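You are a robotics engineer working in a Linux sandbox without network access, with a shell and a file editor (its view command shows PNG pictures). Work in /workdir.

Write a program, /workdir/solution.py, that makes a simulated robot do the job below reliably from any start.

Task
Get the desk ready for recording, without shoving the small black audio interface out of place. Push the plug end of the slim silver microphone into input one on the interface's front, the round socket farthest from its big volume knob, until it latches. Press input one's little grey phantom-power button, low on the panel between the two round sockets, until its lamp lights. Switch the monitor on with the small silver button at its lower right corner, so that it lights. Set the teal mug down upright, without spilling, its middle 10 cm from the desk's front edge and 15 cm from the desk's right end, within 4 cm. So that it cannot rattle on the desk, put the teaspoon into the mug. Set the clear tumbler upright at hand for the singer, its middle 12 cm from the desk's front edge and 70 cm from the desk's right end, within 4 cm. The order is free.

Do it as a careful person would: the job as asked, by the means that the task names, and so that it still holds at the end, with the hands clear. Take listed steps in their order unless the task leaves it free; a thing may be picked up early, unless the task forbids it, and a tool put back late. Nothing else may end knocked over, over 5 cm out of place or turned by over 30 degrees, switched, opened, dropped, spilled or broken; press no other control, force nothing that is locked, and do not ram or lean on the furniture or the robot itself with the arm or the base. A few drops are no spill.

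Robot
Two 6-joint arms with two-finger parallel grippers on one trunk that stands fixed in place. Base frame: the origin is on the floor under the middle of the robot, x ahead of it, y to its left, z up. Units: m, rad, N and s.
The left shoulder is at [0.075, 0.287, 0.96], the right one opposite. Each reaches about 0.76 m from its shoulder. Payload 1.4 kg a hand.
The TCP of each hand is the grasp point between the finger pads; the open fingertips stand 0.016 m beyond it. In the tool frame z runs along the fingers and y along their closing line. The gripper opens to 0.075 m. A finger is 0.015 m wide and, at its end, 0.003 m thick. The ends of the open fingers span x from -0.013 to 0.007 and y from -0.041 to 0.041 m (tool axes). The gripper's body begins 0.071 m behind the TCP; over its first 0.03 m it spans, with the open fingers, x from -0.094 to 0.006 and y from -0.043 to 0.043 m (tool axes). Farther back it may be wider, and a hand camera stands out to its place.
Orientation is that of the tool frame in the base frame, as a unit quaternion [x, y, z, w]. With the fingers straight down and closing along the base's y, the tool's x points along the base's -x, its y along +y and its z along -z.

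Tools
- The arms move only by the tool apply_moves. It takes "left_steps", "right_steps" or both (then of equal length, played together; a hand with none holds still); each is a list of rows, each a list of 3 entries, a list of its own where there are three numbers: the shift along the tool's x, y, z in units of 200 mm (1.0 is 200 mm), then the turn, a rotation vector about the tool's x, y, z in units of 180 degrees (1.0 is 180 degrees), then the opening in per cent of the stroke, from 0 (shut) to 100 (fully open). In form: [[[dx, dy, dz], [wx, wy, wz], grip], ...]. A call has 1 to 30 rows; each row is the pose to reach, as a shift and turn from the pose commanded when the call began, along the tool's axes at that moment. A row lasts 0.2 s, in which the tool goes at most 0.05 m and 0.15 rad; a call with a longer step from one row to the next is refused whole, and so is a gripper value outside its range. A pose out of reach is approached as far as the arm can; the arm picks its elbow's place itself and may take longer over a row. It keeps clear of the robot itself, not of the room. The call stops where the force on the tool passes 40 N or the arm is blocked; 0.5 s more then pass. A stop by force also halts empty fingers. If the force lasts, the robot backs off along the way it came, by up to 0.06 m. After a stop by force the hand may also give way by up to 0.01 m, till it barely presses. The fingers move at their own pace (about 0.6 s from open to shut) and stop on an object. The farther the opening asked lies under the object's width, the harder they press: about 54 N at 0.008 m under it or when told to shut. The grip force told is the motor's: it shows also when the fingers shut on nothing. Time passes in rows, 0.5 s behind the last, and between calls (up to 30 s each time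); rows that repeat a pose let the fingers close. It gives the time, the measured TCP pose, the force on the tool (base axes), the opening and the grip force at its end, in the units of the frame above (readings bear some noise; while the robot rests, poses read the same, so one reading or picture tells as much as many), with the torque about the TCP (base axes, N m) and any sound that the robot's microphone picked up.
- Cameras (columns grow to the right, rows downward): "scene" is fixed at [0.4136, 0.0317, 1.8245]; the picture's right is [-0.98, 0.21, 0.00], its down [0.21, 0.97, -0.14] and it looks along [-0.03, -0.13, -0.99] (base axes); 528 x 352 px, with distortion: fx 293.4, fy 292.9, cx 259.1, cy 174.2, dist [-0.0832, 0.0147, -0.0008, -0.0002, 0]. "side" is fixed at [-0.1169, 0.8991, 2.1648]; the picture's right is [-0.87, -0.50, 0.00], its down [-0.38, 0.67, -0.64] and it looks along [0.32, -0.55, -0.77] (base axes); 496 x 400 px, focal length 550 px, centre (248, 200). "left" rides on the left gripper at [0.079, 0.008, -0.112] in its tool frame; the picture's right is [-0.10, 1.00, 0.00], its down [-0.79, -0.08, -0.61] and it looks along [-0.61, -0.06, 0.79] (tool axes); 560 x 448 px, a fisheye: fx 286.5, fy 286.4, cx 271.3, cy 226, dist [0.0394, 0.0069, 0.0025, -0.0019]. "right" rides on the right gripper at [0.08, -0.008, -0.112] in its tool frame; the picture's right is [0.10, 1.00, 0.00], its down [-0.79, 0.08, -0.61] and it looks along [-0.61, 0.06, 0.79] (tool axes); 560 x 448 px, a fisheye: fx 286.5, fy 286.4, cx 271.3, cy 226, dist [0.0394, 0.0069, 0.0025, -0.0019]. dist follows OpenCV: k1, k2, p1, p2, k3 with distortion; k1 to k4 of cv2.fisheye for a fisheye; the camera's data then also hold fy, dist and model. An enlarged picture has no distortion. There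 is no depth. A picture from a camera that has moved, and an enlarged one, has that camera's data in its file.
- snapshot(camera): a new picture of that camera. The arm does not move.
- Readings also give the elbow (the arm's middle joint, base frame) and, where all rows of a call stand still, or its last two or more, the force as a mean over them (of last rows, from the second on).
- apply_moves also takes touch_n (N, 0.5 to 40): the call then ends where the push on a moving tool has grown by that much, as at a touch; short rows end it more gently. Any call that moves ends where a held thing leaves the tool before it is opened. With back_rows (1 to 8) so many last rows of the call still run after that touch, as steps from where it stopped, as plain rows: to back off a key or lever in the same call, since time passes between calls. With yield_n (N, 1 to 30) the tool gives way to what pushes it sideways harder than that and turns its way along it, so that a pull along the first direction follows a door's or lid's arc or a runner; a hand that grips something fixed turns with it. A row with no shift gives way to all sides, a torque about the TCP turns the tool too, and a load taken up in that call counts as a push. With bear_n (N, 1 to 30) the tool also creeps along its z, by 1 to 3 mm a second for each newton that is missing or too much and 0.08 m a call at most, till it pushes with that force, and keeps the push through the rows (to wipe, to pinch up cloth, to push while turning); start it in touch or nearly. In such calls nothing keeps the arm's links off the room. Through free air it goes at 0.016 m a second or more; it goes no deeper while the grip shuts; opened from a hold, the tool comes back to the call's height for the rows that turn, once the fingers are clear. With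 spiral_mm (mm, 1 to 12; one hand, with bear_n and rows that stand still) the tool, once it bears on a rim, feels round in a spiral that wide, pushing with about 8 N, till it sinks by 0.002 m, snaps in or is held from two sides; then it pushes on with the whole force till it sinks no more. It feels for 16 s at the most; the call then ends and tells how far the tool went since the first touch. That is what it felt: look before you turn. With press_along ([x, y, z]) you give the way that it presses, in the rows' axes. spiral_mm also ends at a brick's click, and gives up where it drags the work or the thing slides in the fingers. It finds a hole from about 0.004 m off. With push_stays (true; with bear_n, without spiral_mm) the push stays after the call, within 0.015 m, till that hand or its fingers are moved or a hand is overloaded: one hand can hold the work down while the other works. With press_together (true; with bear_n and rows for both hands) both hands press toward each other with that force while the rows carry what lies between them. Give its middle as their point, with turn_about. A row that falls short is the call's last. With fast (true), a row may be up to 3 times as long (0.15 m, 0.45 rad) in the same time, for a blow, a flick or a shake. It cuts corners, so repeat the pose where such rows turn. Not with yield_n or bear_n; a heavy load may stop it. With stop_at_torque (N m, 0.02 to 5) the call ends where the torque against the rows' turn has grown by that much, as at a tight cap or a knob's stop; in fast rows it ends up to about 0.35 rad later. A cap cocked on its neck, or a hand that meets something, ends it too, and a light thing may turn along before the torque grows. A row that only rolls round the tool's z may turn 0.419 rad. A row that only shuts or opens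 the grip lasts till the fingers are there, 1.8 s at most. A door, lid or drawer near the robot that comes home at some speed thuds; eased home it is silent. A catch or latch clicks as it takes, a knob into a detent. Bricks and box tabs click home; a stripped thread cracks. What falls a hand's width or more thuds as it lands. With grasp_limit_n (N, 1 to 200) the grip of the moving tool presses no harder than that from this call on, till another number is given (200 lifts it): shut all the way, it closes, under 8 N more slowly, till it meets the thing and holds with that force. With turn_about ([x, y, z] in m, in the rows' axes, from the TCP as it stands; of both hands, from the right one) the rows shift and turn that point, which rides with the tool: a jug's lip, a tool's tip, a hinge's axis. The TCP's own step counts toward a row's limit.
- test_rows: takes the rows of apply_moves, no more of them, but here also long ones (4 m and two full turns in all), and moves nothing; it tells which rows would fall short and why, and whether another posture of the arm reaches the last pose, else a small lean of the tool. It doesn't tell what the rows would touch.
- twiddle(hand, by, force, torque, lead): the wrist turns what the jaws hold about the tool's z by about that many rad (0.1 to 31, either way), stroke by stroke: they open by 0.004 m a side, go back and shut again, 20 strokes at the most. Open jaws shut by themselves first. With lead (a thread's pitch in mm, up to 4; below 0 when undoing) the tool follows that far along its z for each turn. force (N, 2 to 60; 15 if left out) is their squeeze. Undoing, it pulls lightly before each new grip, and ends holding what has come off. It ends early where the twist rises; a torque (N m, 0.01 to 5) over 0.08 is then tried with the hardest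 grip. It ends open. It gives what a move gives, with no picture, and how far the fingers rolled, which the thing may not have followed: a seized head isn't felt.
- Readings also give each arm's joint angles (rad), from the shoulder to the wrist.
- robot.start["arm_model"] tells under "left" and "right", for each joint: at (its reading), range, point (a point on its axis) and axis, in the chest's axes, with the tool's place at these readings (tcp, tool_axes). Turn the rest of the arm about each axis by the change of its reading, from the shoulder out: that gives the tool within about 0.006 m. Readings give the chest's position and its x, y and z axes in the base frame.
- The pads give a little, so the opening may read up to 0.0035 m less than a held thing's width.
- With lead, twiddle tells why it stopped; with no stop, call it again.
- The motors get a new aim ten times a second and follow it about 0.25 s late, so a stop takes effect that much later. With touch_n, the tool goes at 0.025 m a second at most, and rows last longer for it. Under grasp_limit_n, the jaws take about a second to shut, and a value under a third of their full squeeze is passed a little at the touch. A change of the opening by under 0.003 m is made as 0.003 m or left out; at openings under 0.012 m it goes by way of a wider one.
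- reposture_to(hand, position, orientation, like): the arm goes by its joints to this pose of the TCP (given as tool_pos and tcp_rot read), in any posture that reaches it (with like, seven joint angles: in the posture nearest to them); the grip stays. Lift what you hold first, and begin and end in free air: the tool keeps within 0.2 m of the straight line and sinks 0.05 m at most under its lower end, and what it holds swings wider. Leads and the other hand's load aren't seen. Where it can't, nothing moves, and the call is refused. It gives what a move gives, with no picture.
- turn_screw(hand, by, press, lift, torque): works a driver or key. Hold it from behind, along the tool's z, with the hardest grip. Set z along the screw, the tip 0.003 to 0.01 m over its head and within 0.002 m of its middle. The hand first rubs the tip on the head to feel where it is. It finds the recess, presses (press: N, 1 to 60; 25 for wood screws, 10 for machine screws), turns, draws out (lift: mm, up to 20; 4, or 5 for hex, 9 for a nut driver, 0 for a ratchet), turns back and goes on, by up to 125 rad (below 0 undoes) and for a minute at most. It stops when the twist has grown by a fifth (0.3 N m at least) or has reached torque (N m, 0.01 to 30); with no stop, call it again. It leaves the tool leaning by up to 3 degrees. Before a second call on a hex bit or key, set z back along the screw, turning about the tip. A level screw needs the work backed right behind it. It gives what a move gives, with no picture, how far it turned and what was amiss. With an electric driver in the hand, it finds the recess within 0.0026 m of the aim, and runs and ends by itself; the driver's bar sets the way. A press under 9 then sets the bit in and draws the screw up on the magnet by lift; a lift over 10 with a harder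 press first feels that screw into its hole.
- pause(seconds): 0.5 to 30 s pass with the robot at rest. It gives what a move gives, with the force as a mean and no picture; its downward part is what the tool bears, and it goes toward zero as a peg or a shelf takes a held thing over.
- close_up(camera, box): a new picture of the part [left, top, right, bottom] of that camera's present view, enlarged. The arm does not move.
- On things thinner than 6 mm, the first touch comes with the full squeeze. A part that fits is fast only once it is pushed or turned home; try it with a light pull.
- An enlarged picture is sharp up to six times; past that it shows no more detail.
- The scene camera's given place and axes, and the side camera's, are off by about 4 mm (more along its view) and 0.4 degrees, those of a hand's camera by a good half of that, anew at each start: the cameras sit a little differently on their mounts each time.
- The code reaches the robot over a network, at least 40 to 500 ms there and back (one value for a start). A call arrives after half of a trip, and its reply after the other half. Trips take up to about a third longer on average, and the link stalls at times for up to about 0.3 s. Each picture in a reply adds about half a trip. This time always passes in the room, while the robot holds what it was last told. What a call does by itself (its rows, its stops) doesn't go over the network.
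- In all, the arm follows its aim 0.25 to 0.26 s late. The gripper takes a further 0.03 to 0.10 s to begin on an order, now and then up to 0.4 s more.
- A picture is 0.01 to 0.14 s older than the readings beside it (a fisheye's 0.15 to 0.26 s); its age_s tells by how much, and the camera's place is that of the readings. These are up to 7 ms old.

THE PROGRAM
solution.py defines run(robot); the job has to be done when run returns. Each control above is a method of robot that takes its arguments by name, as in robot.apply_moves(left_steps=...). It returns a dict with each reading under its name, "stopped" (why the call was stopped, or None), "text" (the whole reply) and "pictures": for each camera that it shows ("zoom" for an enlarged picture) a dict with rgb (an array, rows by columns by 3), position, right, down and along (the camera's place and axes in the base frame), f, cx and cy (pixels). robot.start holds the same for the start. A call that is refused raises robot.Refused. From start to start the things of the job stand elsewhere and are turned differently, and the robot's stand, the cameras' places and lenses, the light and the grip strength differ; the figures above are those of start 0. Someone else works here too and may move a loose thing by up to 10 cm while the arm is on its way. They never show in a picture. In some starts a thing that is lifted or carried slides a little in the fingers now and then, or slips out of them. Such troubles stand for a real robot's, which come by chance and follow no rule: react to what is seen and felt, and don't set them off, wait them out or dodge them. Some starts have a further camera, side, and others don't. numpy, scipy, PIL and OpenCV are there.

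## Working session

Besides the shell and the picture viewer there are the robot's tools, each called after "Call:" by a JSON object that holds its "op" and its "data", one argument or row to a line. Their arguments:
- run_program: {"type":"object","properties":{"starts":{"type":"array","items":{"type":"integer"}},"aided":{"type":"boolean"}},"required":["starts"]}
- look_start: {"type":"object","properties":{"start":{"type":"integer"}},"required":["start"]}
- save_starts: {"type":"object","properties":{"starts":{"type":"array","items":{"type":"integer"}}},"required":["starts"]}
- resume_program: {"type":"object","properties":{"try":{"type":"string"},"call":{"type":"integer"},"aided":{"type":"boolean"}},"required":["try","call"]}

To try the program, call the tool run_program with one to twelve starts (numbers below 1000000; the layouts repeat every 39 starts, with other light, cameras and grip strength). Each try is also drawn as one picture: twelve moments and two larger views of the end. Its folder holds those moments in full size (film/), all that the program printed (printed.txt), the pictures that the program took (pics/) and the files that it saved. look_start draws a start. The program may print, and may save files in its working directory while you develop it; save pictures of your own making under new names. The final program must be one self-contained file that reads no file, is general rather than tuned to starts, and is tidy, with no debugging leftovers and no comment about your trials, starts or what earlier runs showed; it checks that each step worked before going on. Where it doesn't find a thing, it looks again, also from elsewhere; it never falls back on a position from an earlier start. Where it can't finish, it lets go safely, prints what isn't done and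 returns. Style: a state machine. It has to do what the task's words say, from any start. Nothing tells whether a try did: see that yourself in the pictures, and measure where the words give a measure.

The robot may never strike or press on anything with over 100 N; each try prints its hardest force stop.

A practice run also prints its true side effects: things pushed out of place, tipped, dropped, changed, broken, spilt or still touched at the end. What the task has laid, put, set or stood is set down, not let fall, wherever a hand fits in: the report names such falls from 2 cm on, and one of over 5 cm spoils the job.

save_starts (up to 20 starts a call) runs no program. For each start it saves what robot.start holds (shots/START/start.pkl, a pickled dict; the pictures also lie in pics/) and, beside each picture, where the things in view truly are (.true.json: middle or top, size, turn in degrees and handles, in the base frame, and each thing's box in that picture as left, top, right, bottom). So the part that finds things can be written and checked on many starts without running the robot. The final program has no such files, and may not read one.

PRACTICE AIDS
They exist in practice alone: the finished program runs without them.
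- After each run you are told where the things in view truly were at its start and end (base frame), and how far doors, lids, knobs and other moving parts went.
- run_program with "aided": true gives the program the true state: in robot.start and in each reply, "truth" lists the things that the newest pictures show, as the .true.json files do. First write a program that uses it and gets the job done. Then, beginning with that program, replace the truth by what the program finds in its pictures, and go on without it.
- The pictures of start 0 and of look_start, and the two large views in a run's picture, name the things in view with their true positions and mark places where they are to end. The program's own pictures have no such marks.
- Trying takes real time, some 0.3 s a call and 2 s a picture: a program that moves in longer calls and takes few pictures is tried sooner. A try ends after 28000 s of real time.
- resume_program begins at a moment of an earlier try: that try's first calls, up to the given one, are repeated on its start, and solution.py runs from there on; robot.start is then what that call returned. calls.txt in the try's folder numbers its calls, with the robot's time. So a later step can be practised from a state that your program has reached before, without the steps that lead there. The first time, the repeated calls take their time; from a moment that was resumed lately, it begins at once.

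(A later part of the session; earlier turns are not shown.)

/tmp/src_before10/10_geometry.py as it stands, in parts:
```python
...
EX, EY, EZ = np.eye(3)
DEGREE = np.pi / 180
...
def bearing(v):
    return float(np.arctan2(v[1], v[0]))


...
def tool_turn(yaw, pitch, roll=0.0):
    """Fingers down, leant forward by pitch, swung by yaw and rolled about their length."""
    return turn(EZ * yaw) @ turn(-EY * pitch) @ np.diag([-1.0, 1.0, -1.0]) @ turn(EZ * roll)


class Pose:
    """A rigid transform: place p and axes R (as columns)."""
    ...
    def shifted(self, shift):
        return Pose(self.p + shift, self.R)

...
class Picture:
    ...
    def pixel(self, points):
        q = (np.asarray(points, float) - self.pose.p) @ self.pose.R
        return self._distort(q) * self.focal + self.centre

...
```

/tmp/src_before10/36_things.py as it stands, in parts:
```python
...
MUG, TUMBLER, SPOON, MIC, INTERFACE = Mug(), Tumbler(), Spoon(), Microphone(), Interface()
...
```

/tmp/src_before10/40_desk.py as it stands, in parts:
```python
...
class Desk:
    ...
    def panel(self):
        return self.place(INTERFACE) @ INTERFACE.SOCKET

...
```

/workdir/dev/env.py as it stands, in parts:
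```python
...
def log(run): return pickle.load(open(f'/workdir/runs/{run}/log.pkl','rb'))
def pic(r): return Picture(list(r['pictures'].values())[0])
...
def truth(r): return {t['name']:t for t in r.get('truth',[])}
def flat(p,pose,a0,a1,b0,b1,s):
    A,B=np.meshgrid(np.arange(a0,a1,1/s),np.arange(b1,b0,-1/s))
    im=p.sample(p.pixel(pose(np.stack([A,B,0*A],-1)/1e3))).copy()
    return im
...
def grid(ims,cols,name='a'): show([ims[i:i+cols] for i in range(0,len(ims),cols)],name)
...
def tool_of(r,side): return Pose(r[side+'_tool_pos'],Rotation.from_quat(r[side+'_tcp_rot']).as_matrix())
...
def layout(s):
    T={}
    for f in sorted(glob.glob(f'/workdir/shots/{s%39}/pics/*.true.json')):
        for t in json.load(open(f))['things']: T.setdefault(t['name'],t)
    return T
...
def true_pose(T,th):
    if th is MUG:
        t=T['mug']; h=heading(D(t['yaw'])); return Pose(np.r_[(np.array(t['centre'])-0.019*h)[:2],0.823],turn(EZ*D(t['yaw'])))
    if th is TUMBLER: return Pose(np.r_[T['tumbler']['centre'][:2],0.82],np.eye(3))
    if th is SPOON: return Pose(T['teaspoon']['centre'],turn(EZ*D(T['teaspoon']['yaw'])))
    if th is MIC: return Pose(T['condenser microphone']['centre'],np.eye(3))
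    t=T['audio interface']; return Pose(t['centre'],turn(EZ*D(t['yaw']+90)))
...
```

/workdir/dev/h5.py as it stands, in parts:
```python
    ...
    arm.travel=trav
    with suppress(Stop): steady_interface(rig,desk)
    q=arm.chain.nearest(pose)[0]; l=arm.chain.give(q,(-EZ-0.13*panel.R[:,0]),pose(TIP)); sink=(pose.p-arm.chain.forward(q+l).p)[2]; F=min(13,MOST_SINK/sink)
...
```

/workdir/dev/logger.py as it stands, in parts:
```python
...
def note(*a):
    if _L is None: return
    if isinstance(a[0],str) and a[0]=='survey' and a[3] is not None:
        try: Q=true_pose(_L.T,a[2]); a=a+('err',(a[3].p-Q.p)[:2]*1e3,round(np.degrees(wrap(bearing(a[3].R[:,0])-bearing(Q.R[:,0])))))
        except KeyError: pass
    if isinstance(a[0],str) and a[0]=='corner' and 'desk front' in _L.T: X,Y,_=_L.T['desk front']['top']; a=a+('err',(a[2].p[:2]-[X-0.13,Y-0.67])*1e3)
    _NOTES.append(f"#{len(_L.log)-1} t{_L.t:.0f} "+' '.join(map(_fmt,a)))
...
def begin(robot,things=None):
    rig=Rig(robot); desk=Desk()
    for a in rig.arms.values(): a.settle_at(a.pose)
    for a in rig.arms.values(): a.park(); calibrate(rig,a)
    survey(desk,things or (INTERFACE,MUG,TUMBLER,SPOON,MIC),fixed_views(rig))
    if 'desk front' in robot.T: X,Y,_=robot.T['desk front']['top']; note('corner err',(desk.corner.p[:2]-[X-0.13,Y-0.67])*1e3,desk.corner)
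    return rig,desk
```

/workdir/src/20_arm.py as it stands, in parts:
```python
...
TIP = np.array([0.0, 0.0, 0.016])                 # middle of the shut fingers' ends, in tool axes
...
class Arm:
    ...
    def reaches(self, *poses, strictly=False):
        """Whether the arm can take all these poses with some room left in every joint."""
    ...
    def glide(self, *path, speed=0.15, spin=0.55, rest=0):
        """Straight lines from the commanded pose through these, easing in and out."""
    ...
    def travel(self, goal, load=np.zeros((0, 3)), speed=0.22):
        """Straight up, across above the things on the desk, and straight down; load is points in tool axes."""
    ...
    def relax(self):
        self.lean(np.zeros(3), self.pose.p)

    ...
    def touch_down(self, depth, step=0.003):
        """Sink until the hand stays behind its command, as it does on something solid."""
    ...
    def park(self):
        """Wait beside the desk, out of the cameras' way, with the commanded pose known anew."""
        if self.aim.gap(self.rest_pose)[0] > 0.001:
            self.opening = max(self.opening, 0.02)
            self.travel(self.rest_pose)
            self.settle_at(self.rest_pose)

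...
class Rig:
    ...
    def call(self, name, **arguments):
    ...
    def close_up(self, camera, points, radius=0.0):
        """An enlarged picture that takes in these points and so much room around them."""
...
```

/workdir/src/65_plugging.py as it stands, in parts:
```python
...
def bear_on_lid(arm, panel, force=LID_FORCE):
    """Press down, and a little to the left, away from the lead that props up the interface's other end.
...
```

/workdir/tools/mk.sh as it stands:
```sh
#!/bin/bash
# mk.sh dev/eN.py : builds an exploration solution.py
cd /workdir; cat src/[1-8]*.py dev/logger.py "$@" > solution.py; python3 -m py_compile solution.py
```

```bash
cd /workdir; cat src/45_survey.py; for r in runs/037_* runs/041_* runs/046_* runs/050_*; do echo -n "$(basename $r) "; grep -a -E " survey .*interface" $r/notes.txt | sed 's/^#[0-9]* t[0-9]* survey //; s/interface//' | sed -n '1p;$p' | cut -c1-50 | tr '\n' ';'; echo; done
```

```text
# ---------------------------------------------------------------- looking at the desk

def upright(pose, thing):
    """The pose of a thing that rests on the desk, without its tilt and height errors."""
    return level_pose(*pose.p[:2], thing.level, bearing(pose.R[:, 0]))


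def look_at(rig, camera, thing, pose, reach=0.035):
    """A resting thing's pose, from an enlarged picture of the place where it should be."""
    picture = rig.close_up(camera, pose(thing.posts[:, :3]), reach + thing.posts[:, 3].max())
    return thing.find(picture, pose, reach, slack=int(camera in rig.arms))


def look_from_hand(rig, desk, arm, thing):
    """The pose of the thing that a hand has come to take. One that is not as it was seen needs a new plan."""
    known = desk.places[thing]
    seen = look_at(rig, arm.side, thing, known)
    if len(thing.yaws) > 1 and abs(wrap(bearing(seen.R[:, 0]) - bearing(known.R[:, 0]))) > 0.25:
        raise Setback(f"{thing.name} has been turned")
    desk.offset = np.r_[np.clip((seen.p - known.p)[:2], -0.02, 0.02), 0.0]
    return seen


def realign(rig, desk):
    """Draw all known places, and the scene camera with them, halfway to where a hand last found a thing."""
    shift, desk.offset = desk.offset / 2, np.zeros(3)
    if shift.any():
        rig.scene_error = rig.scene_error + shift
        note("realign", rig.scene_error * 1e3)
        desk.corner = desk.corner.shifted(shift)
        desk.places = {thing: pose.shifted(shift) for thing, pose in desk.places.items()}


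def calibrate(rig, arm):
    """Find where the hand's camera sits, by the open fingertips; against another background if need be."""
    for swing in (0.0, 0.25, -0.25, 0.5):
        arm.opening = STROKE
        arm.glide(arm.rest_pose.nudged(np.r_[0, 0, 0, 0, 0, -arm.sign * swing]), rest=3)
        picture = rig.close_up(arm.side, arm.pose([[0.005, -0.04, 0.013], [0.005, 0.04, 0.013]]), 0.016)
        offset = camera_offset(picture, arm.pose, arm.width)
        note("cal", arm.side, swing, offset)
        if offset is not None:
            arm.mount = arm.mount.shifted(offset)
            break
    arm.glide(arm.rest_pose)


class Overview:
    """What one camera sees of the desk. Its wide pictures are taken only when they are needed."""

    def __init__(self, rig, camera):
        self.rig, self.camera, self.taken = rig, camera, []

    @property
    def pictures(self):
        if not self.taken:
            middle, (depth, width) = WITHIN_REACH
            for y in (-0.65 * width, 0.0, 0.65 * width):
                with suppress(Setback):
                    box = [[dx, y + dy, z] for dx in (-depth, depth) for dy in (-0.23, 0.23) for z in (0, 0.09)]
                    self.taken.append(self.rig.close_up(self.camera, middle(box)))
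        return self.taken

    def candidates(self, thing, area, last_seen):
        if last_seen is not None:
            yield last_seen
        tried, slack = [], int(self.camera in self.rig.arms)
        trials = [trial for picture in self.pictures for trial in thing.roughly(picture, area, slack)]
        for _, pose in sorted(trials, key=lambda trial: -trial[0]):
            if all(flat_distance(pose.p, place) > 0.02 for place in tried):
                tried.append(pose.p)
                yield pose

    def seek(self, thing, area, last_seen):
        for pose in self.candidates(thing, area, last_seen):
            with suppress(Setback):
                return upright(look_at(self.rig, self.camera, thing, pose), thing)
        return None


class HandOverview(Overview):
    """What a raised hand sees. From so far its camera errs by centimetres, so it goes near what it finds."""

    def __init__(self, rig, arm):
        super().__init__(rig, arm.side)
        self.arm, self.lookout = arm, Pose([0.30, arm.sign * 0.2, DESK_HEIGHT + 0.30], tool_turn(0, 30 * DEGREE))

    def seek(self, thing, area, last_seen):
        self.arm.opening = STROKE
        self.arm.travel(self.lookout)
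        pose = super().seek(thing, area, last_seen)
        if pose is not None and thing is not INTERFACE:
            with suppress(Setback):
                look_down_on(self.arm, [*pose.p[:2], DESK_HEIGHT + 0.16])
                pose = upright(look_at(self.rig, self.camera, thing, pose, 0.06), thing)
        return pose


def look_down_on(arm, point, swing=0.0):
    """Take the open hand to a point, turned so that its camera shows what lies under it."""
    poses = (Pose(point, tool_turn(arm.outward(point) + swing, pitch * DEGREE)) for pitch in (15, 0, 30))
    lookout = next((pose for pose in poses if arm.reaches(pose)), None)
    if lookout is None:
        raise Setback(f"the {arm.side} hand cannot get over {np.round(point, 2)}")
    arm.opening = STROKE
    arm.travel(lookout)


def fixed_views(rig):
    return [Overview(rig, camera) for camera in ("scene", "side") if camera in rig.robot.start["pictures"]]


def hand_views(rig):
    for arm in (rig.right, rig.left):
        yield HandOverview(rig, arm)
        arm.park()


def survey(desk, things, views):
    """Find these things anew, and once the desk's corner. Gives what no view shows, which is forgotten."""
    missing = {thing: desk.places.pop(thing, None) for thing in things}
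    for view in views:
        for thing, last_seen in list(missing.items()):
            pose = view.seek(thing, desk.front_part(), last_seen)
            note("survey", view.camera, thing, pose)
            if pose is not None:
                desk.places[thing] = pose
                del missing[thing]
            if thing is INTERFACE and desk.corner is None and pose is not None:
                try:
                    desk.corner = desk_corner(view.pictures, pose([-0.15, 0, 0]))
                    note("corner", view.camera, desk.corner)
                except Setback:
                    missing[INTERFACE] = pose
        if not missing:
            break
    return list(missing)
037_start45 scene  [ 0.608 -0.06   0.778]y4;scene  [ 0.599 -0.06   0.778]y4;
037_start46 scene  [ 0.552 -0.06   0.778]y12;scene  [ 0.554 -0.061  0.778]y10;
037_start47 scene  [ 0.55  -0.11   0.778]y6;scene  [ 0.549 -0.106  0.778]y4;
037_start49 scene  [ 0.5   -0.012  0.778]y6;scene  [ 0.499 -0.005  0.778]y6;
037_start51 scene  [ 0.602 -0.102  0.778]y10;scene  [ 0.594 -0.102  0.778]y4;
037_start52 scene  [ 0.555 -0.052  0.778]y6;scene  [ 0.546 -0.06   0.778]y4;
041_start53 scene  [ 0.492 -0.01   0.778]y6;scene  [ 0.489 -0.006  0.778]y4;
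041_start54 scene  [ 0.602 -0.055  0.778]y6;scene  [ 0.601 -0.055  0.778]y9;
041_start55 scene  [ 0.55  -0.102  0.778]y6;scene  [ 0.549 -0.108  0.778]y6;
041_start56 scene  [ 0.617 -0.115  0.778]y6;scene  [ 0.598 -0.107  0.778]y4;
041_start57 scene  [ 0.598 -0.008  0.778]y6;scene  [ 0.593 -0.013  0.778]y3;
041_start58 scene  [ 0.655 -0.052  0.778]y7;scene  [ 0.634 -0.042  0.778]y0;
041_start59 scene  [ 0.502 -0.057  0.778]y12;scene  [ 0.504 -0.053  0.778]y12;
041_start60 scene  [ 0.5   -0.058  0.778]y6;scene  [ 0.491 -0.068  0.778]y4;
041_start61 scene  [ 0.602 -0.005  0.778]y7;scene  [ 0.601 -0.018  0.778]y9;
041_start62 scene  [ 0.605 -0.048  0.778]y6;scene  [ 0.601 -0.055  0.778]y6;
041_start63 scene  [ 0.605 -0.062  0.778]y6;scene  [ 0.597 -0.059  0.778]y6;
041_start64 scene  [ 0.602 -0.102  0.778]y9;scene  [ 0.6   -0.107  0.778]y0;
046_start100 scene  [ 0.598 -0.002  0.778]y6;scene  [ 0.59  -0.005  0.778]y2;
046_start136 scene  [ 0.652 -0.06   0.778]y6;scene  [ 0.637 -0.056  0.778]y0;
046_start65 scene  [ 0.598 -0.11   0.778]y6;scene  [ 0.597 -0.103  0.778]y4;
046_start66 scene  [ 0.54  -0.055  0.778]y7;scene  [ 0.556 -0.054  0.778]y6;
046_start67 scene  [ 0.615 -0.06   0.778]y13;scene  [ 0.602 -0.058  0.778]y9;
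046_start68 scene  [ 0.558 -0.11   0.778]y12;scene  [ 0.552 -0.111  0.778]y9;
046_start69 scene  [ 0.56  -0.002  0.778]y6;scene  [ 0.549 -0.     0.778]y6;
046_start70 scene  [ 0.56  -0.118  0.778]y12;scene  [ 0.552 -0.11   0.778]y13;
046_start71 scene  [ 0.498 -0.068  0.778]y6;scene  [ 0.501 -0.056  0.778]y6;
046_start89 scene  [ 0.65  -0.058  0.778]y6;scene  [ 0.652 -0.053  0.778]y6;
046_start92 scene  [ 0.5   -0.005  0.778]y6;scene  [ 0.493 -0.006  0.778]y7;
046_start96 scene  [ 0.602 -0.005  0.778]y6;scene  [ 0.591 -0.013  0.778]y3;
050_start128 scene  [ 0.648 -0.062  0.778]y7;scene  [ 0.644 -0.05   0.778]y3;
050_start135 scene  [0.602 0.002 0.778]y6;scene  [ 0.601 -0.002  0.778]y6;
050_start139 scene  [0.6   0.002 0.778]y6;scene  [0.583 0.    0.778]y0;
050_start175 scene  [ 0.643 -0.062  0.778]y6;scene  [ 0.637 -0.048  0.778]y2;
050_start72 scene  [0.548 0.005 0.778]y7;scene  [0.55  0.001 0.778]y4;
050_start73 scene  [ 0.608 -0.105  0.778]y12;scene  [ 0.606 -0.118  0.778]y10;
050_start74 scene  [ 0.48  -0.052  0.778]y6;scene  [ 0.498 -0.055  0.778]y7;
050_start75 scene  [ 0.55  -0.065  0.778]y12;scene  [ 0.554 -0.069  0.778]y9;
050_start76 scene  [ 0.552 -0.005  0.778]y9;scene  [0.543 0.007 0.778]y3;
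050_start77 scene  [ 0.6   -0.108  0.778]y6;scene  [ 0.598 -0.106  0.778]y4;
050_start78 scene  [ 0.555 -0.052  0.778]y6;scene  [ 0.546 -0.054  0.778]y7;
050_start87 scene  [ 0.498 -0.062  0.778]y7;scene  [ 0.501 -0.056  0.778]y7;
```

```bash
cd /workdir; cat > /tmp/t13.py <<'E'
exec(open('dev/env.py').read())
for run in sys.argv[1:]:
    L=log(run); on=False; last=None; print('==',run)
    for i,(n,k,r) in enumerate(L):
        if 'right_tool_pos' not in r or n=='start': continue
        by=r['by']; 
        if 'bear_on_lid' in by and not on: on=True; p0=last
        t=tool_of(r,'right')(TIP)
        if on:
            if np.linalg.norm(t-last)>0.0008: print(f"  #{i} {[b for b in by if b not in('glide','play','call','aim_joints','run','main')][:3]} {((t-p0)*1e3).round(1)} F{r['right_wrist_force']} {r.get('heard','')}")
            if np.linalg.norm(t-p0)>0.035: on=False
        if not on or np.linalg.norm(t-last)>0.0008: last=t
E
python3 /tmp/t13.py 050_start{128,139,175,76,77,135,87,78}
```

```text
== 050_start128
  #173 ['lean', 'bear_on_lid', 'steady_interface'] [-1.6  1.9 -3.5] F[-1.1, -0.9, 4.5] 
  #174 ['lean', 'bear_on_lid', 'steady_interface'] [-15.3  11.7 -11.8] F[-5.7, -1.5, 9.2] 
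  #177 ['follow', 'press_phantom', 'switch_phantom_on'] [-16.1  12.2 -11.7] F[-4.1, -2.0, 8.9] 
  #191 ['step_to', 'draw_back', 'press'] [-16.4  12.9 -12.2] F[-3.5, -0.5, 8.7] 
  #195 ['travel', 'reach_for_microphone', 'plug_microphone'] [-17.1  13.4 -12.4] F[-3.2, -1.0, 8.8] 
  #198 ['step_to', 'pick_microphone', 'plug_microphone'] [-20.3  11.  -18.6] F[-0.5, 0.4, 8.4] 
  #235 ['step_to', 'draw_back', 'enter'] [-19.5  10.6 -18.4] F[-0.9, -0.2, 8.3] 
  #242 ['lean', 'push', 'latch'] [-18.5  10.9 -18. ] F[-0.1, 0.4, 6.5] snap
  #251 ['lean', 'relax', 'clear_away'] [-18.1  13.7 -14.2] F[-8.3, -1.6, 2.1] 
  #252 ['clear_away', 'look'] [-26.2  11.5  -0.1] F[0.7, 0.4, -2.2] 
  #253 ['travel', 'park', 'clear_away'] [-18.6  13.9  99.6] F[-13.9, -3.8, -1.2] 
== 050_start139
  #103 ['lean', 'bear_on_lid', 'steady_interface'] [-1.5  1.2 -4.2] F[2.7, 1.0, 3.4] 
  #104 ['lean', 'bear_on_lid', 'steady_interface'] [ -8.8   7.1 -10.6] F[-8.4, -3.2, 10.7] 
  #120 ['press_phantom', 'switch_phantom_on'] [ -8.7   7.9 -10.5] F[-3.8, -0.7, 10.4] 
  #134 ['lean', 'push', 'press'] [ -8.9   8.8 -10.4] F[-2.7, -0.4, 9.8] click
  #144 ['step_to', 'pick_microphone', 'plug_microphone'] [ -9.3   9.6 -10.8] F[-2.4, 0.6, 9.6] 
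  #147 ['step_to', 'pick_microphone', 'plug_microphone'] [-12.9   6.8 -16.2] F[-1.2, -0.8, 9.0] 
  #148 ['grip', 'pick_microphone', 'plug_microphone'] [-12.5   7.6 -16.2] F[0.0, 2.3, 7.3] 
  #175 ['lean', 'relax', 'clear_away'] [-10.7  11.4 -12.9] F[1.4, 0.6, 1.6] 
  #176 ['clear_away', 'look'] [-20.5   6.2   2. ] F[1.9, 1.7, -1.7] 
  #177 ['travel', 'park', 'clear_away'] [-19.    5.1  83.9] F[-7.3, -1.9, -2.2] 
== 050_start175
  #104 ['lean', 'bear_on_lid', 'steady_interface'] [-3.2  0.3 -5.3] F[-0.5, 0.5, 4.4] 
  #105 ['lean', 'bear_on_lid', 'steady_interface'] [-11.    8.4 -10.5] F[-3.3, -0.7, 8.7] 
  #110 ['step_to', 'press', 'press_phantom'] [-11.3   9.3 -10.6] F[-2.9, 0.0, 9.5] 
  #122 ['press_phantom', 'switch_phantom_on'] [-11.4  10.1 -10.8] F[-2.4, -0.1, 8.5] 
  #139 ['run_up', 'line_up', 'approach'] [-11.4  10.9 -10.9] F[-1.7, -0.9, 8.8] 
  #166 ['run_up', 'enter', 'plug_microphone'] [-11.5  11.7 -11.1] F[-0.8, 0.5, 8.7] 
  #184 ['step_to', 'draw_back', 'enter'] [-13.7   9.6 -16. ] F[-1.7, 2.7, 10.1] 
  #185 ['run_up', 'enter', 'plug_microphone'] [-13.2   8.7 -16.4] F[-1.8, 1.1, 8.3] 
  #208 ['grip', 'plug_microphone', 'plug_in'] [-12.7   8.1 -16.5] F[-1.1, -0.4, 7.9] 
  #215 ['lean', 'relax', 'clear_away'] [-11.4  11.3 -13.4] F[-5.8, -1.5, 2.5] 
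  #216 ['clear_away', 'look'] [-18.    8.6   5.5] F[4.2, 1.4, -1.7] 
  #217 ['travel', 'park', 'clear_away'] [-17.7   8.5  87.5] F[0.8, -0.1, -2.3] 
== 050_start76
  #156 ['lean', 'bear_on_lid', 'steady_interface'] [ 1.   1.1 -2.1] F[1.4, -0.5, 3.3] 
  #157 ['lean', 'bear_on_lid', 'steady_interface'] [-7.1  7.3 -9.1] F[-1.0, -0.2, 10.8] 
  #162 ['step_to', 'press', 'press_phantom'] [-7.7  8.  -9.4] F[-1.5, -0.3, 11.5] 
  #175 ['step_to', 'draw_back', 'press'] [-8.1  8.9 -9.4] F[-0.9, -0.1, 11.2] 
  #186 ['grip', 'pick_microphone', 'plug_microphone'] [-8.3  9.6 -9.7] F[0.1, 0.6, 11.2] 
  #203 ['lean', 'enter', 'plug_microphone'] [-8.9 10.4 -9.7] F[-0.2, 0.3, 11.4] 
  #205 ['lean', 'push', 'latch'] [-11.5   7.1 -15.5] F[-1.5, 0.6, 9.5] 
  #216 ['lean', 'relax', 'clear_away'] [-11.3  10.9 -11.8] F[0.4, 0.0, 2.1] 
  #217 ['clear_away', 'look'] [-18.6   6.5   6.2] F[4.0, 1.8, -2.4] 
  #218 ['travel', 'park', 'clear_away'] [-17.    5.8  84.4] F[-0.7, -0.3, -3.3] 
== 050_start77
  #103 ['lean', 'bear_on_lid', 'steady_interface'] [-1.8  1.2 -3.7] F[-0.7, -0.2, 3.6] 
  #104 ['lean', 'bear_on_lid', 'steady_interface'] [ -6.9   9.8 -10.1] F[-1.5, 0.7, 11.7] 
  #105 ['travel', 'press_phantom', 'switch_phantom_on'] [ -7.4  10.8 -10.2] F[-2.5, 0.4, 10.8] 
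  #111 ['run_up', 'line_up', 'press'] [ -8.   11.4 -10.6] F[-2.4, -0.5, 11.7] 
  #117 ['lean', 'push', 'press'] [ -8.6  12.  -10.7] F[-2.2, 0.6, 11.4] click
  #124 ['travel', 'reach_for_microphone', 'plug_microphone'] [ -8.8  12.9 -10.7] F[-1.9, -0.2, 11.3] 
  #130 ['step_to', 'pick_microphone', 'plug_microphone'] [ -9.3  13.5 -10.8] F[-1.6, 0.8, 11.9] 
  #147 ['step_to', 'draw_back', 'enter'] [ -9.8  14.2 -11. ] F[-1.1, 1.0, 10.5] 
  #170 ['run_up', 'enter', 'plug_microphone'] [-10.1  15.  -11.1] F[-0.9, 0.5, 11.8] 
  #181 ['lean', 'enter', 'plug_microphone'] [-11.3  11.2 -16.1] F[-0.7, 1.0, 10.1] 
  #207 ['run_up', 'enter', 'plug_microphone'] [-10.9  10.4 -16.1] F[-1.4, 1.3, 10.3] 
  #225 ['lean', 'relax', 'clear_away'] [-10.5  13.9 -13.5] F[-6.1, -0.5, 2.5] 
  #226 ['clear_away', 'look'] [-18.5  11.9   5.4] F[0.0, 1.2, -1.7] 
  #227 ['travel', 'park', 'clear_away'] [-17.2  12.2  90.2] F[-1.7, -0.5, -2.0] 
== 050_start135
  #142 ['lean', 'bear_on_lid', 'steady_interface'] [-1.7 -0.4 -5.3] F[-0.6, -0.6, 3.6] 
  #143 ['lean', 'bear_on_lid', 'steady_interface'] [ -7.    6.2 -10.6] F[-3.6, -1.1, 9.7] 
  #146 ['follow', 'press_phantom', 'switch_phantom_on'] [ -7.4   7.1 -10.8] F[-3.9, -0.7, 9.1] 
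  #159 ['lean', 'push', 'press'] [ -8.2   7.5 -10.8] F[0.2, 0.5, 9.3] click
  #167 ['travel', 'reach_for_microphone', 'plug_microphone'] [ -8.6   8.2 -11.2] F[-2.2, -0.5, 9.7] 
  #183 ['run_up', 'line_up', 'approach'] [ -8.9   9.  -11.2] F[-1.7, 0.2, 9.2] 
  #200 ['lean', 'relax', 'clear_away'] [-8.5 13.9 -8.4] F[-3.1, -1.1, 1.8] 
  #201 ['clear_away', 'look'] [-17.4   9.7   7.4] F[0.3, 0.0, -2.7] 
  #202 ['travel', 'park', 'clear_away'] [-16.3  10.   86.4] F[-9.6, -2.8, -3.3] 
== 050_start87
  #171 ['lean', 'bear_on_lid', 'steady_interface'] [ 1.6  0.4 -2. ] F[-1.7, -0.3, 4.0] 
  #172 ['lean', 'bear_on_lid', 'steady_interface'] [-3.5  5.4 -8.2] F[-1.9, 0.9, 10.9] 
  #180 ['run_up', 'line_up', 'press'] [-3.8  6.1 -8.5] F[-1.5, 1.0, 10.5] 
  #188 ['lean', 'push', 'press'] [-4.4  6.6 -9.1] F[-2.2, -0.1, 11.4] click
  #215 ['run_up', 'enter', 'plug_microphone'] [-4.6  7.4 -9. ] F[-1.3, 1.3, 11.5] 
  #238 ['lean', 'push', 'latch'] [-4.7  8.3 -8.8] F[0.2, 1.6, 10.2] snap
  #239 ['lean', 'relax', 'latch'] [-5.4  7.5 -9.7] F[0.6, 2.0, 10.8] 
  #247 ['lean', 'relax', 'clear_away'] [-4.6 11.9 -7.5] F[-1.6, -0.1, 2.0] 
  #248 ['clear_away', 'look'] [-14.1   6.4  15.2] F[-0.4, 0.6, -1.7] 
  #249 ['travel', 'park', 'clear_away'] [-11.4   6.9  93.7] F[1.3, 0.0, -2.1] 
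== 050_start78
  #133 ['lean', 'bear_on_lid', 'steady_interface'] [-0.2  1.6 -3.4] F[-5.3, -1.1, 4.7] 
  #134 ['lean', 'bear_on_lid', 'steady_interface'] [-5.8 10.3 -9.5] F[-0.2, 0.6, 12.9] 
  #137 ['follow', 'press_phantom', 'switch_phantom_on'] [-6.1 11.2 -9.4] F[-1.3, 0.2, 11.7] 
  #149 ['press_phantom', 'switch_phantom_on'] [-6.5 11.9 -9.6] F[-1.5, 0.1, 12.2] 
  #167 ['run_up', 'line_up', 'approach'] [-6.7 12.8 -9.7] F[-1.2, 0.9, 12.0] 
  #184 ['lean', 'push', 'latch'] [-7.4 13.6 -9.5] F[-1.4, 1.0, 11.1] snap
  #193 ['lean', 'relax', 'clear_away'] [-6.4 17.7 -7.1] F[-0.2, -0.2, 3.0] 
  #194 ['clear_away', 'look'] [-16.6  13.5   8.3] F[-0.6, 0.5, -2.0] 
  #195 ['travel', 'park', 'clear_away'] [-15.   13.3  91. ] F[-0.2, 0.8, -3.6] 
```

```bash
cd /workdir; cat > /tmp/t14.py <<'E'
exec(open('dev/env.py').read())
for run in sys.argv[1:]:
    L=log(run); on=False; last=None; T=[]; F=[]
    for i,(n,k,r) in enumerate(L):
        if 'right_tool_pos' not in r or n=='start': continue
        by=r['by']; t=tool_of(r,'right')(TIP)
        if 'bear_on_lid' in by and not on: on=True; p0=last; yaw=np.degrees(bearing(tool_of(r,'right').R[:,2]))
        if on and ('relax' in by and 'clear_away' in by or r['stopped'] and 'right' in r['stopped']): break
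        if on and 'bear_on_lid' in by: T=[]; F=[]
        if on: T.append([*(t-p0)*1e3,r['time']]); F.append(r['right_wrist_force'])
        last=t
    if len(T)<5: continue
    T=np.array(T); dz=np.diff(T[:,2]); j=dz.argmin(); col=dz[j]<-2.5
    e=j if col else -1
    print(run[1:3],run[9:],f"yaw{yaw:.0f} x{p0[0]:.2f} first",T[0,:3].round(1),'creep',(T[e,:3]-T[0,:3]).round(1),f"in {T[e,3]-T[0,3]:.0f}s",'F',np.mean(F[:e],0).round(1),'COLLAPSE' if col else '')
E
python3 /tmp/t14.py $(cd runs; ls -d 036_* 037_* 041_* 046_* 050_*)
```

```text
36 1 yaw79 x0.54 first [-23.6  25.2 -10.9] creep [-5.6  5.1 -1.1] in 202s F [-0.5  1.2 12.5] 
36 10 yaw78 x0.48 first [-13.5  18.4 -11.2] creep [-2.5  3.4 -0.8] in 96s F [-0.4  1.1 11.9] 
36 11 yaw54 x0.64 first [-33.7  30.7 -17.2] creep [-1.8  0.8 -0.2] in 87s F [ 0.1 -0.3 14. ] 
36 9 yaw78 x0.50 first [-11.2  36.5 -14.6] creep [ 0.   0.9 -0.1] in 17s F [-0.4 -0.6 12.5] 
37 45 yaw64 x0.60 first [-10.3  13.7 -10.3] creep [-1.6  2.1 -0.1] in 79s F [-2.3  0.8 12.5] 
37 46 yaw78 x0.54 first [-5.8 10.4 -8.7] creep [-2.6  5.4 -0.7] in 129s F [-1.  1. 12.] 
37 47 yaw78 x0.55 first [-9.3 11.  -7.9] creep [-3.6  3.8 -0.9] in 93s F [-0.9  1.  12.4] 
37 49 yaw78 x0.50 first [-3.9  7.5 -7.4] creep [-2.   3.2 -0.1] in 81s F [-1.3  0.7 11.8] 
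37 51 yaw68 x0.60 first [-13.6  17.1 -10.2] creep [-2.3  2.5 -0.8] in 97s F [-1.1  1.2 13. ] 
37 52 yaw78 x0.55 first [-5.3 11.8 -7.9] creep [-4.   3.  -1.5] in 83s F [-1.4  0.8 12.2] COLLAPSE
41 53 yaw78 x0.49 first [-7.2  7.2 -9.1] creep [-1.9  3.7 -0.9] in 119s F [-1.1  0.6 11.8] 
41 54 yaw65 x0.60 first [-18.9  12.1 -12.1] creep [-3.9  3.1 -0.2] in 147s F [-0.4  0.9 12.6] 
41 55 yaw77 x0.55 first [-12.3  14.   -8.5] creep [-1.6  1.6 -0.2] in 60s F [ 0.3  1.2 12.2] COLLAPSE
41 56 yaw63 x0.61 first [-10.9  14.   -8.2] creep [-5.4  4.3 -1. ] in 107s F [-0.5  0.9 12.6] 
41 59 yaw78 x0.50 first [-16.1  12.   -9.3] creep [-4.3  2.9 -0.9] in 101s F [-1.   0.7 12.4] 
41 60 yaw78 x0.50 first [-8.2  7.3 -7.2] creep [-2.8  3.  -0.4] in 76s F [-1.   0.6 11.9] COLLAPSE
41 62 yaw64 x0.60 first [-13.1  13.7 -10.3] creep [-3.8  3.6 -0.5] in 120s F [ 0.3  1.3 12.3] 
41 63 yaw69 x0.60 first [-15.9  12.7  -9.7] creep [-0.8  0.8 -0.2] in 91s F [-1.8  0.1 13.1] COLLAPSE
41 64 yaw68 x0.60 first [-10.1  16.   -9.5] creep [-3.4  5.6 -0.9] in 183s F [-0.2  1.2 12.9] 
46 65 yaw68 x0.60 first [-11.8  13.8  -9. ] creep [-3.2  3.3 -0.7] in 106s F [-0.2  1.1 12.2] 
46 66 yaw78 x0.54 first [-7.5  9.1 -9.5] creep [-3.6  4.8 -0.7] in 123s F [-0.9  0.9 12.1] 
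46 67 yaw64 x0.61 first [-16.5  13.6  -9.7] creep [-1.1  1.6 -0.3] in 119s F [-1.3  0.4 13. ] 
46 68 yaw78 x0.55 first [-11.3  15.8  -8.3] creep [-2.1  2.2 -0.1] in 100s F [-1.5  0.8 12.3] 
46 69 yaw73 x0.55 first [-16.6  11.5 -10.3] creep [-3.   3.8 -0.9] in 120s F [-0.9  0.6 12.9] 
46 70 yaw80 x0.55 first [-30.   13.4 -14. ] creep [-3.2  2.5 -0.5] in 101s F [ 0.2  0.8 13. ] 
46 71 yaw78 x0.50 first [-2.8  7.3 -6.7] creep [-5.3  4.  -1.3] in 86s F [-0.9  0.7 12.2] 
46 89 yaw44 x0.65 first [-22.3  19.8 -14.1] creep [-1.8  3.3 -0.6] in 114s F [-2.2  0.3 12. ] 
46 92 yaw77 x0.49 first [-7.1  7.2 -8.7] creep [-1.1  3.4 -0.8] in 102s F [-1.   0.6 12.2] 
50 128 yaw59 x0.64 first [-15.3  11.7 -11.8] creep [-1.8  1.7 -0.6] in 40s F [-4.3 -1.   9.1] COLLAPSE
50 135 yaw69 x0.59 first [ -7.    6.2 -10.6] creep [-2.2  3.5 -0.4] in 100s F [-1.5  0.3  9.2] 
50 139 yaw69 x0.58 first [ -8.8   7.1 -10.6] creep [-0.6  2.6 -0.2] in 76s F [-3.4 -0.7  9.6] COLLAPSE
50 175 yaw59 x0.63 first [-11.    8.4 -10.5] creep [-0.5  3.6 -0.6] in 132s F [-1.7  0.3  8.9] COLLAPSE
50 72 yaw78 x0.55 first [-9.8  7.7 -8.4] creep [-4.2  4.1 -1. ] in 141s F [-2.   0.2 10.8] 
50 73 yaw74 x0.59 first [-10.7  13.   -9.7] creep [-3.   3.4 -1.1] in 103s F [ 1.1  1.3 10.9] 
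50 74 yaw78 x0.49 first [-10.4   5.9  -9.2] creep [-2.7  3.5 -1. ] in 95s F [-1.   0.8 12.1] 
50 75 yaw78 x0.55 first [-12.9   9.5  -8.7] creep [-4.7  4.  -0.8] in 133s F [-1.5  0.5 11.8] 
50 76 yaw78 x0.54 first [-7.1  7.3 -9.1] creep [-1.8  3.1 -0.5] in 77s F [-0.7  0.5 10.9] COLLAPSE
50 77 yaw74 x0.59 first [ -6.9   9.8 -10.1] creep [-3.2  5.2 -1. ] in 136s F [-1.5  1.  11.1] COLLAPSE
50 78 yaw78 x0.54 first [-5.8 10.3 -9.5] creep [-2.   3.4 -0.4] in 96s F [-1.  1. 12.] 
50 87 yaw78 x0.49 first [-3.5  5.4 -8.2] creep [-2.1  1.9 -1.8] in 120s F [-1.2  1.  11.1] 
```

```bash
cd /workdir; cat > /tmp/t15.py <<'E'
exec(open('dev/env.py').read())
rows=[]
for run in sys.argv[1:]:
    L=log(run); s=int(run.split('start')[1]); T=layout(s); P=true_pose(T,INTERFACE); c=P([-0.085,-0.095,-0.01])
    ims=[]
    for i,(n,k,r) in enumerate(L):
        if n=='close_up' and k['camera']=='scene' and 'look_at' in r['by']:
            p=pic(r); px=p.pixel(c[None])[0]
            if np.all(px>30) and np.all(px<np.array(p.size)-30) and np.linalg.norm(p.pixel(P.p[None])[0]-np.array(p.size)/2)<60: ims.append(flat(p,Pose(c,np.c_[-EY,EX,EZ]),-60,60,-45,55,2))
    r_=[ims[0],ims[-1]]; cv2.putText(r_[0],run[9:],(3,14),0,0.5,(255,255,0)); rows.append(np.hstack([np.clip(x.astype(float)**0.7*255**0.3,0,255).astype(np.uint8) for x in r_]))
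grid(rows,2)
E
python3 /tmp/t15.py 050_start{128,139,175,76,77,135} 046_start96 041_start53
```

```text
(no output)
```

View /workdir/view/a.png

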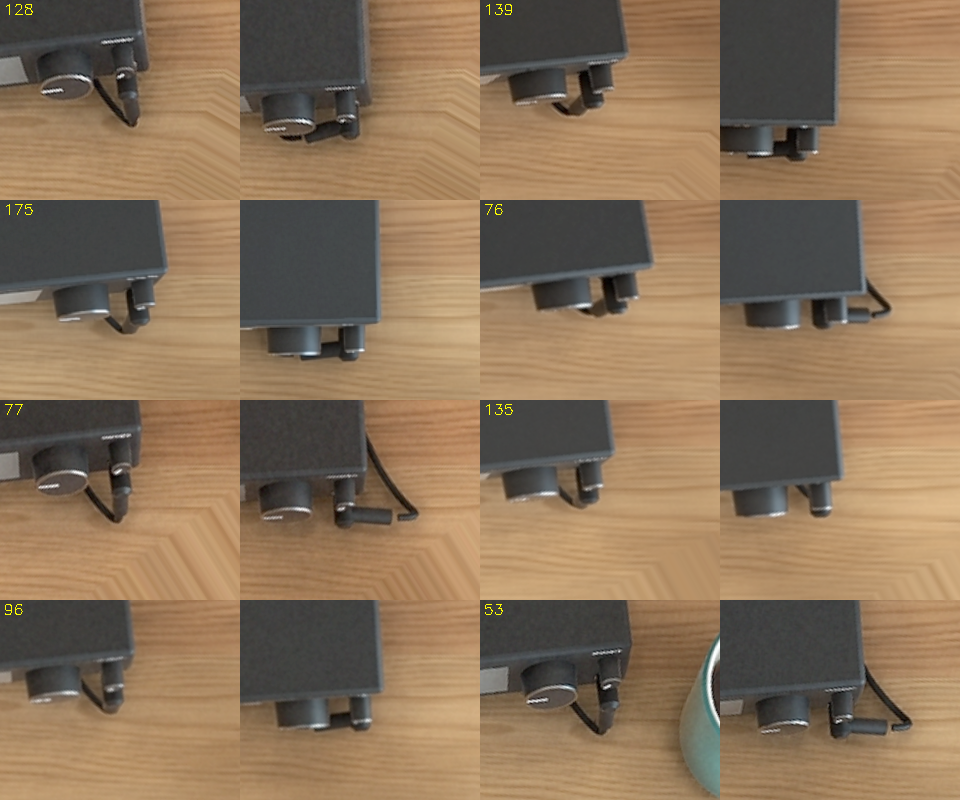

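```bash
cd /workdir; python3 - <<'E'
exec(open('dev/env.py').read())
L=log('048_start136')
for i in (0,20,33,34,35,36,37,38,45,46,114,115,116):
    n,k,r=L[i]; T=truth(r); print(i,n,r.get('by',[''])[2:4],{k:(v.get('centre'),v.get('yaw'),v.get('tilt')) for k,v in T.items() if k in('audio interface','headphone plug')})
T=truth(L[0][2]); print(T.get('headphone plug')); print(T['audio interface'])
print(layout(0)['headphone plug'])
E
```

```text
0 start [] {'audio interface': ([0.655, -0.057, 0.761], -84.0, 81)}
20 close_up ['look_at', 'seek'] {'audio interface': ([0.655, -0.057, 0.761], -84.0, 81)}
33 apply_moves ['glide', 'aim_joints'] {'audio interface': ([0.654, -0.056, 0.762], -84.0, 84), 'headphone plug': ([0.601, -0.157, 0.755], -84.0, 81)}
34 apply_moves ['glide', 'aim_joints'] {'audio interface': ([0.65, -0.054, 0.763], -85.0, 90), 'headphone plug': ([0.598, -0.155, 0.757], -85.0, 87)}
35 apply_moves ['glide', 'aim_joints'] {'audio interface': ([0.65, -0.054, 0.763], -85.0, 90), 'headphone plug': ([0.598, -0.155, 0.757], -85.0, 87)}
36 apply_moves ['glide', 'aim_joints'] {'audio interface': ([0.654, -0.056, 0.762], -84.0, 83), 'headphone plug': ([0.602, -0.158, 0.755], -84.0, 80)}
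37 apply_moves ['glide', 'main'] {'audio interface': ([0.655, -0.057, 0.761], -84.0, 81), 'headphone plug': ([0.603, -0.158, 0.755], -84.0, 78)}
38 apply_moves ['glide', 'main'] {'audio interface': ([0.655, -0.057, 0.761], -84.0, 81), 'headphone plug': ([0.603, -0.158, 0.755], -84.0, 78)}
45 apply_moves ['glide', 'aim_joints'] {'audio interface': ([0.65, -0.054, 0.763], -85.0, 90), 'headphone plug': ([0.598, -0.156, 0.757], -84.0, 87)}
46 apply_moves ['glide', 'aim_joints'] {'audio interface': ([0.655, -0.057, 0.761], -84.0, 82), 'headphone plug': ([0.602, -0.158, 0.755], -84.0, 79)}
114 apply_moves ['glide', 'aim_joints'] {'audio interface': ([0.65, -0.056, 0.763], -84.0, 90), 'headphone plug': ([0.598, -0.157, 0.757], -84.0, 87)}
115 apply_moves ['glide', 'aim_joints'] {'audio interface': ([0.654, -0.058, 0.762], -84.0, 84), 'headphone plug': ([0.602, -0.159, 0.755], -84.0, 81)}
116 apply_moves ['glide', 'main'] {'audio interface': ([0.656, -0.059, 0.761], -84.0, 81), 'headphone plug': ([0.603, -0.16, 0.755], -84.0, 78)}
None
{'name': 'audio interface', 'centre': [0.655, -0.057, 0.761], 'size': [0.213, 0.043, 0.129], 'yaw': -84.0, 'tilt': 81, 'foot_top_z': [0.728, 0.795]}
{'name': 'headphone plug', 'centre': [0.502, -0.158, 0.755], 'size': [0.01, 0.03, 0.046], 'yaw': -84.0, 'tilt': 78, 'foot_top_z': [0.736, 0.774], 'box': [137, 238, 146, 255]}
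```

```bash
cd /workdir; cat > dev/h6.py <<'E'
VARIANTS=[(50,-50,0.13,13,0),(30,-58,0.13,13,0),(30,-58,0.13,5,0),(50,-58,0.13,13,1)]
def main(robot):
    v=int(abs(robot.start['pictures']['scene']['position'][0])*1e4+abs(robot.start['pictures']['scene']['position'][1])*1e4)%len(VARIANTS)
    a,n,side,force,again=VARIANTS[v]
    rig,desk=begin(robot,(INTERFACE,)); arm=rig.right; panel=desk.panel()
    spot=panel([a/1e3,0.0215,n/1e3])
    poses=(Pose(spot-R@TIP,R) for R in (tool_turn(*np.radians([yaw,70-0.3*yaw,38])) for yaw in range(80,35,-5)))
    pose=next(p for p in poses if arm.reaches(p.shifted([0.008,0.008,0.045]),p))
    arm.opening=0.0; arm.travel(pose.shifted(0.045*EZ)); arm.glide(pose.shifted(0.03*EZ),speed=0.03,rest=2); arm.touch_down(0.056,0.004)
    B0=np.array(robot.T['audio interface']['centre']); t0=arm.pose(TIP)
    def st(tag):
        rig.close_up('scene',panel([0.12,0,-0.02]),0.12); B,P=robot.T['audio interface'],robot.T.get('headphone plug',{})
        note('st',tag,(np.array(B['centre'])-B0)*1e3,B['yaw'],B['tilt'],'P',(np.array(P.get('centre',B0))-B0)*1e3,P.get('tilt'),'tip',(arm.pose(TIP)-t0)*1e3,rig.reply['right_wrist_force'])
        return B['centre'][2]<0.755
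    note('variant',v,VARIANTS[v],bearing(pose.R[:,2])/DEGREE); st('touch')
    for f in (3,force)+(force,)*again: bear_on_lid(arm,panel,f)
    st('hold')
    for k in range(10):
        rig.call('pause',seconds=30)
        if st(k): break
    arm.relax(); st('relax'); arm.glide(arm.aim.shifted(0.04*EZ),speed=0.06); arm.park(); st('end')
E
tools/mk.sh dev/h6.py
```

```text
(no output)
```

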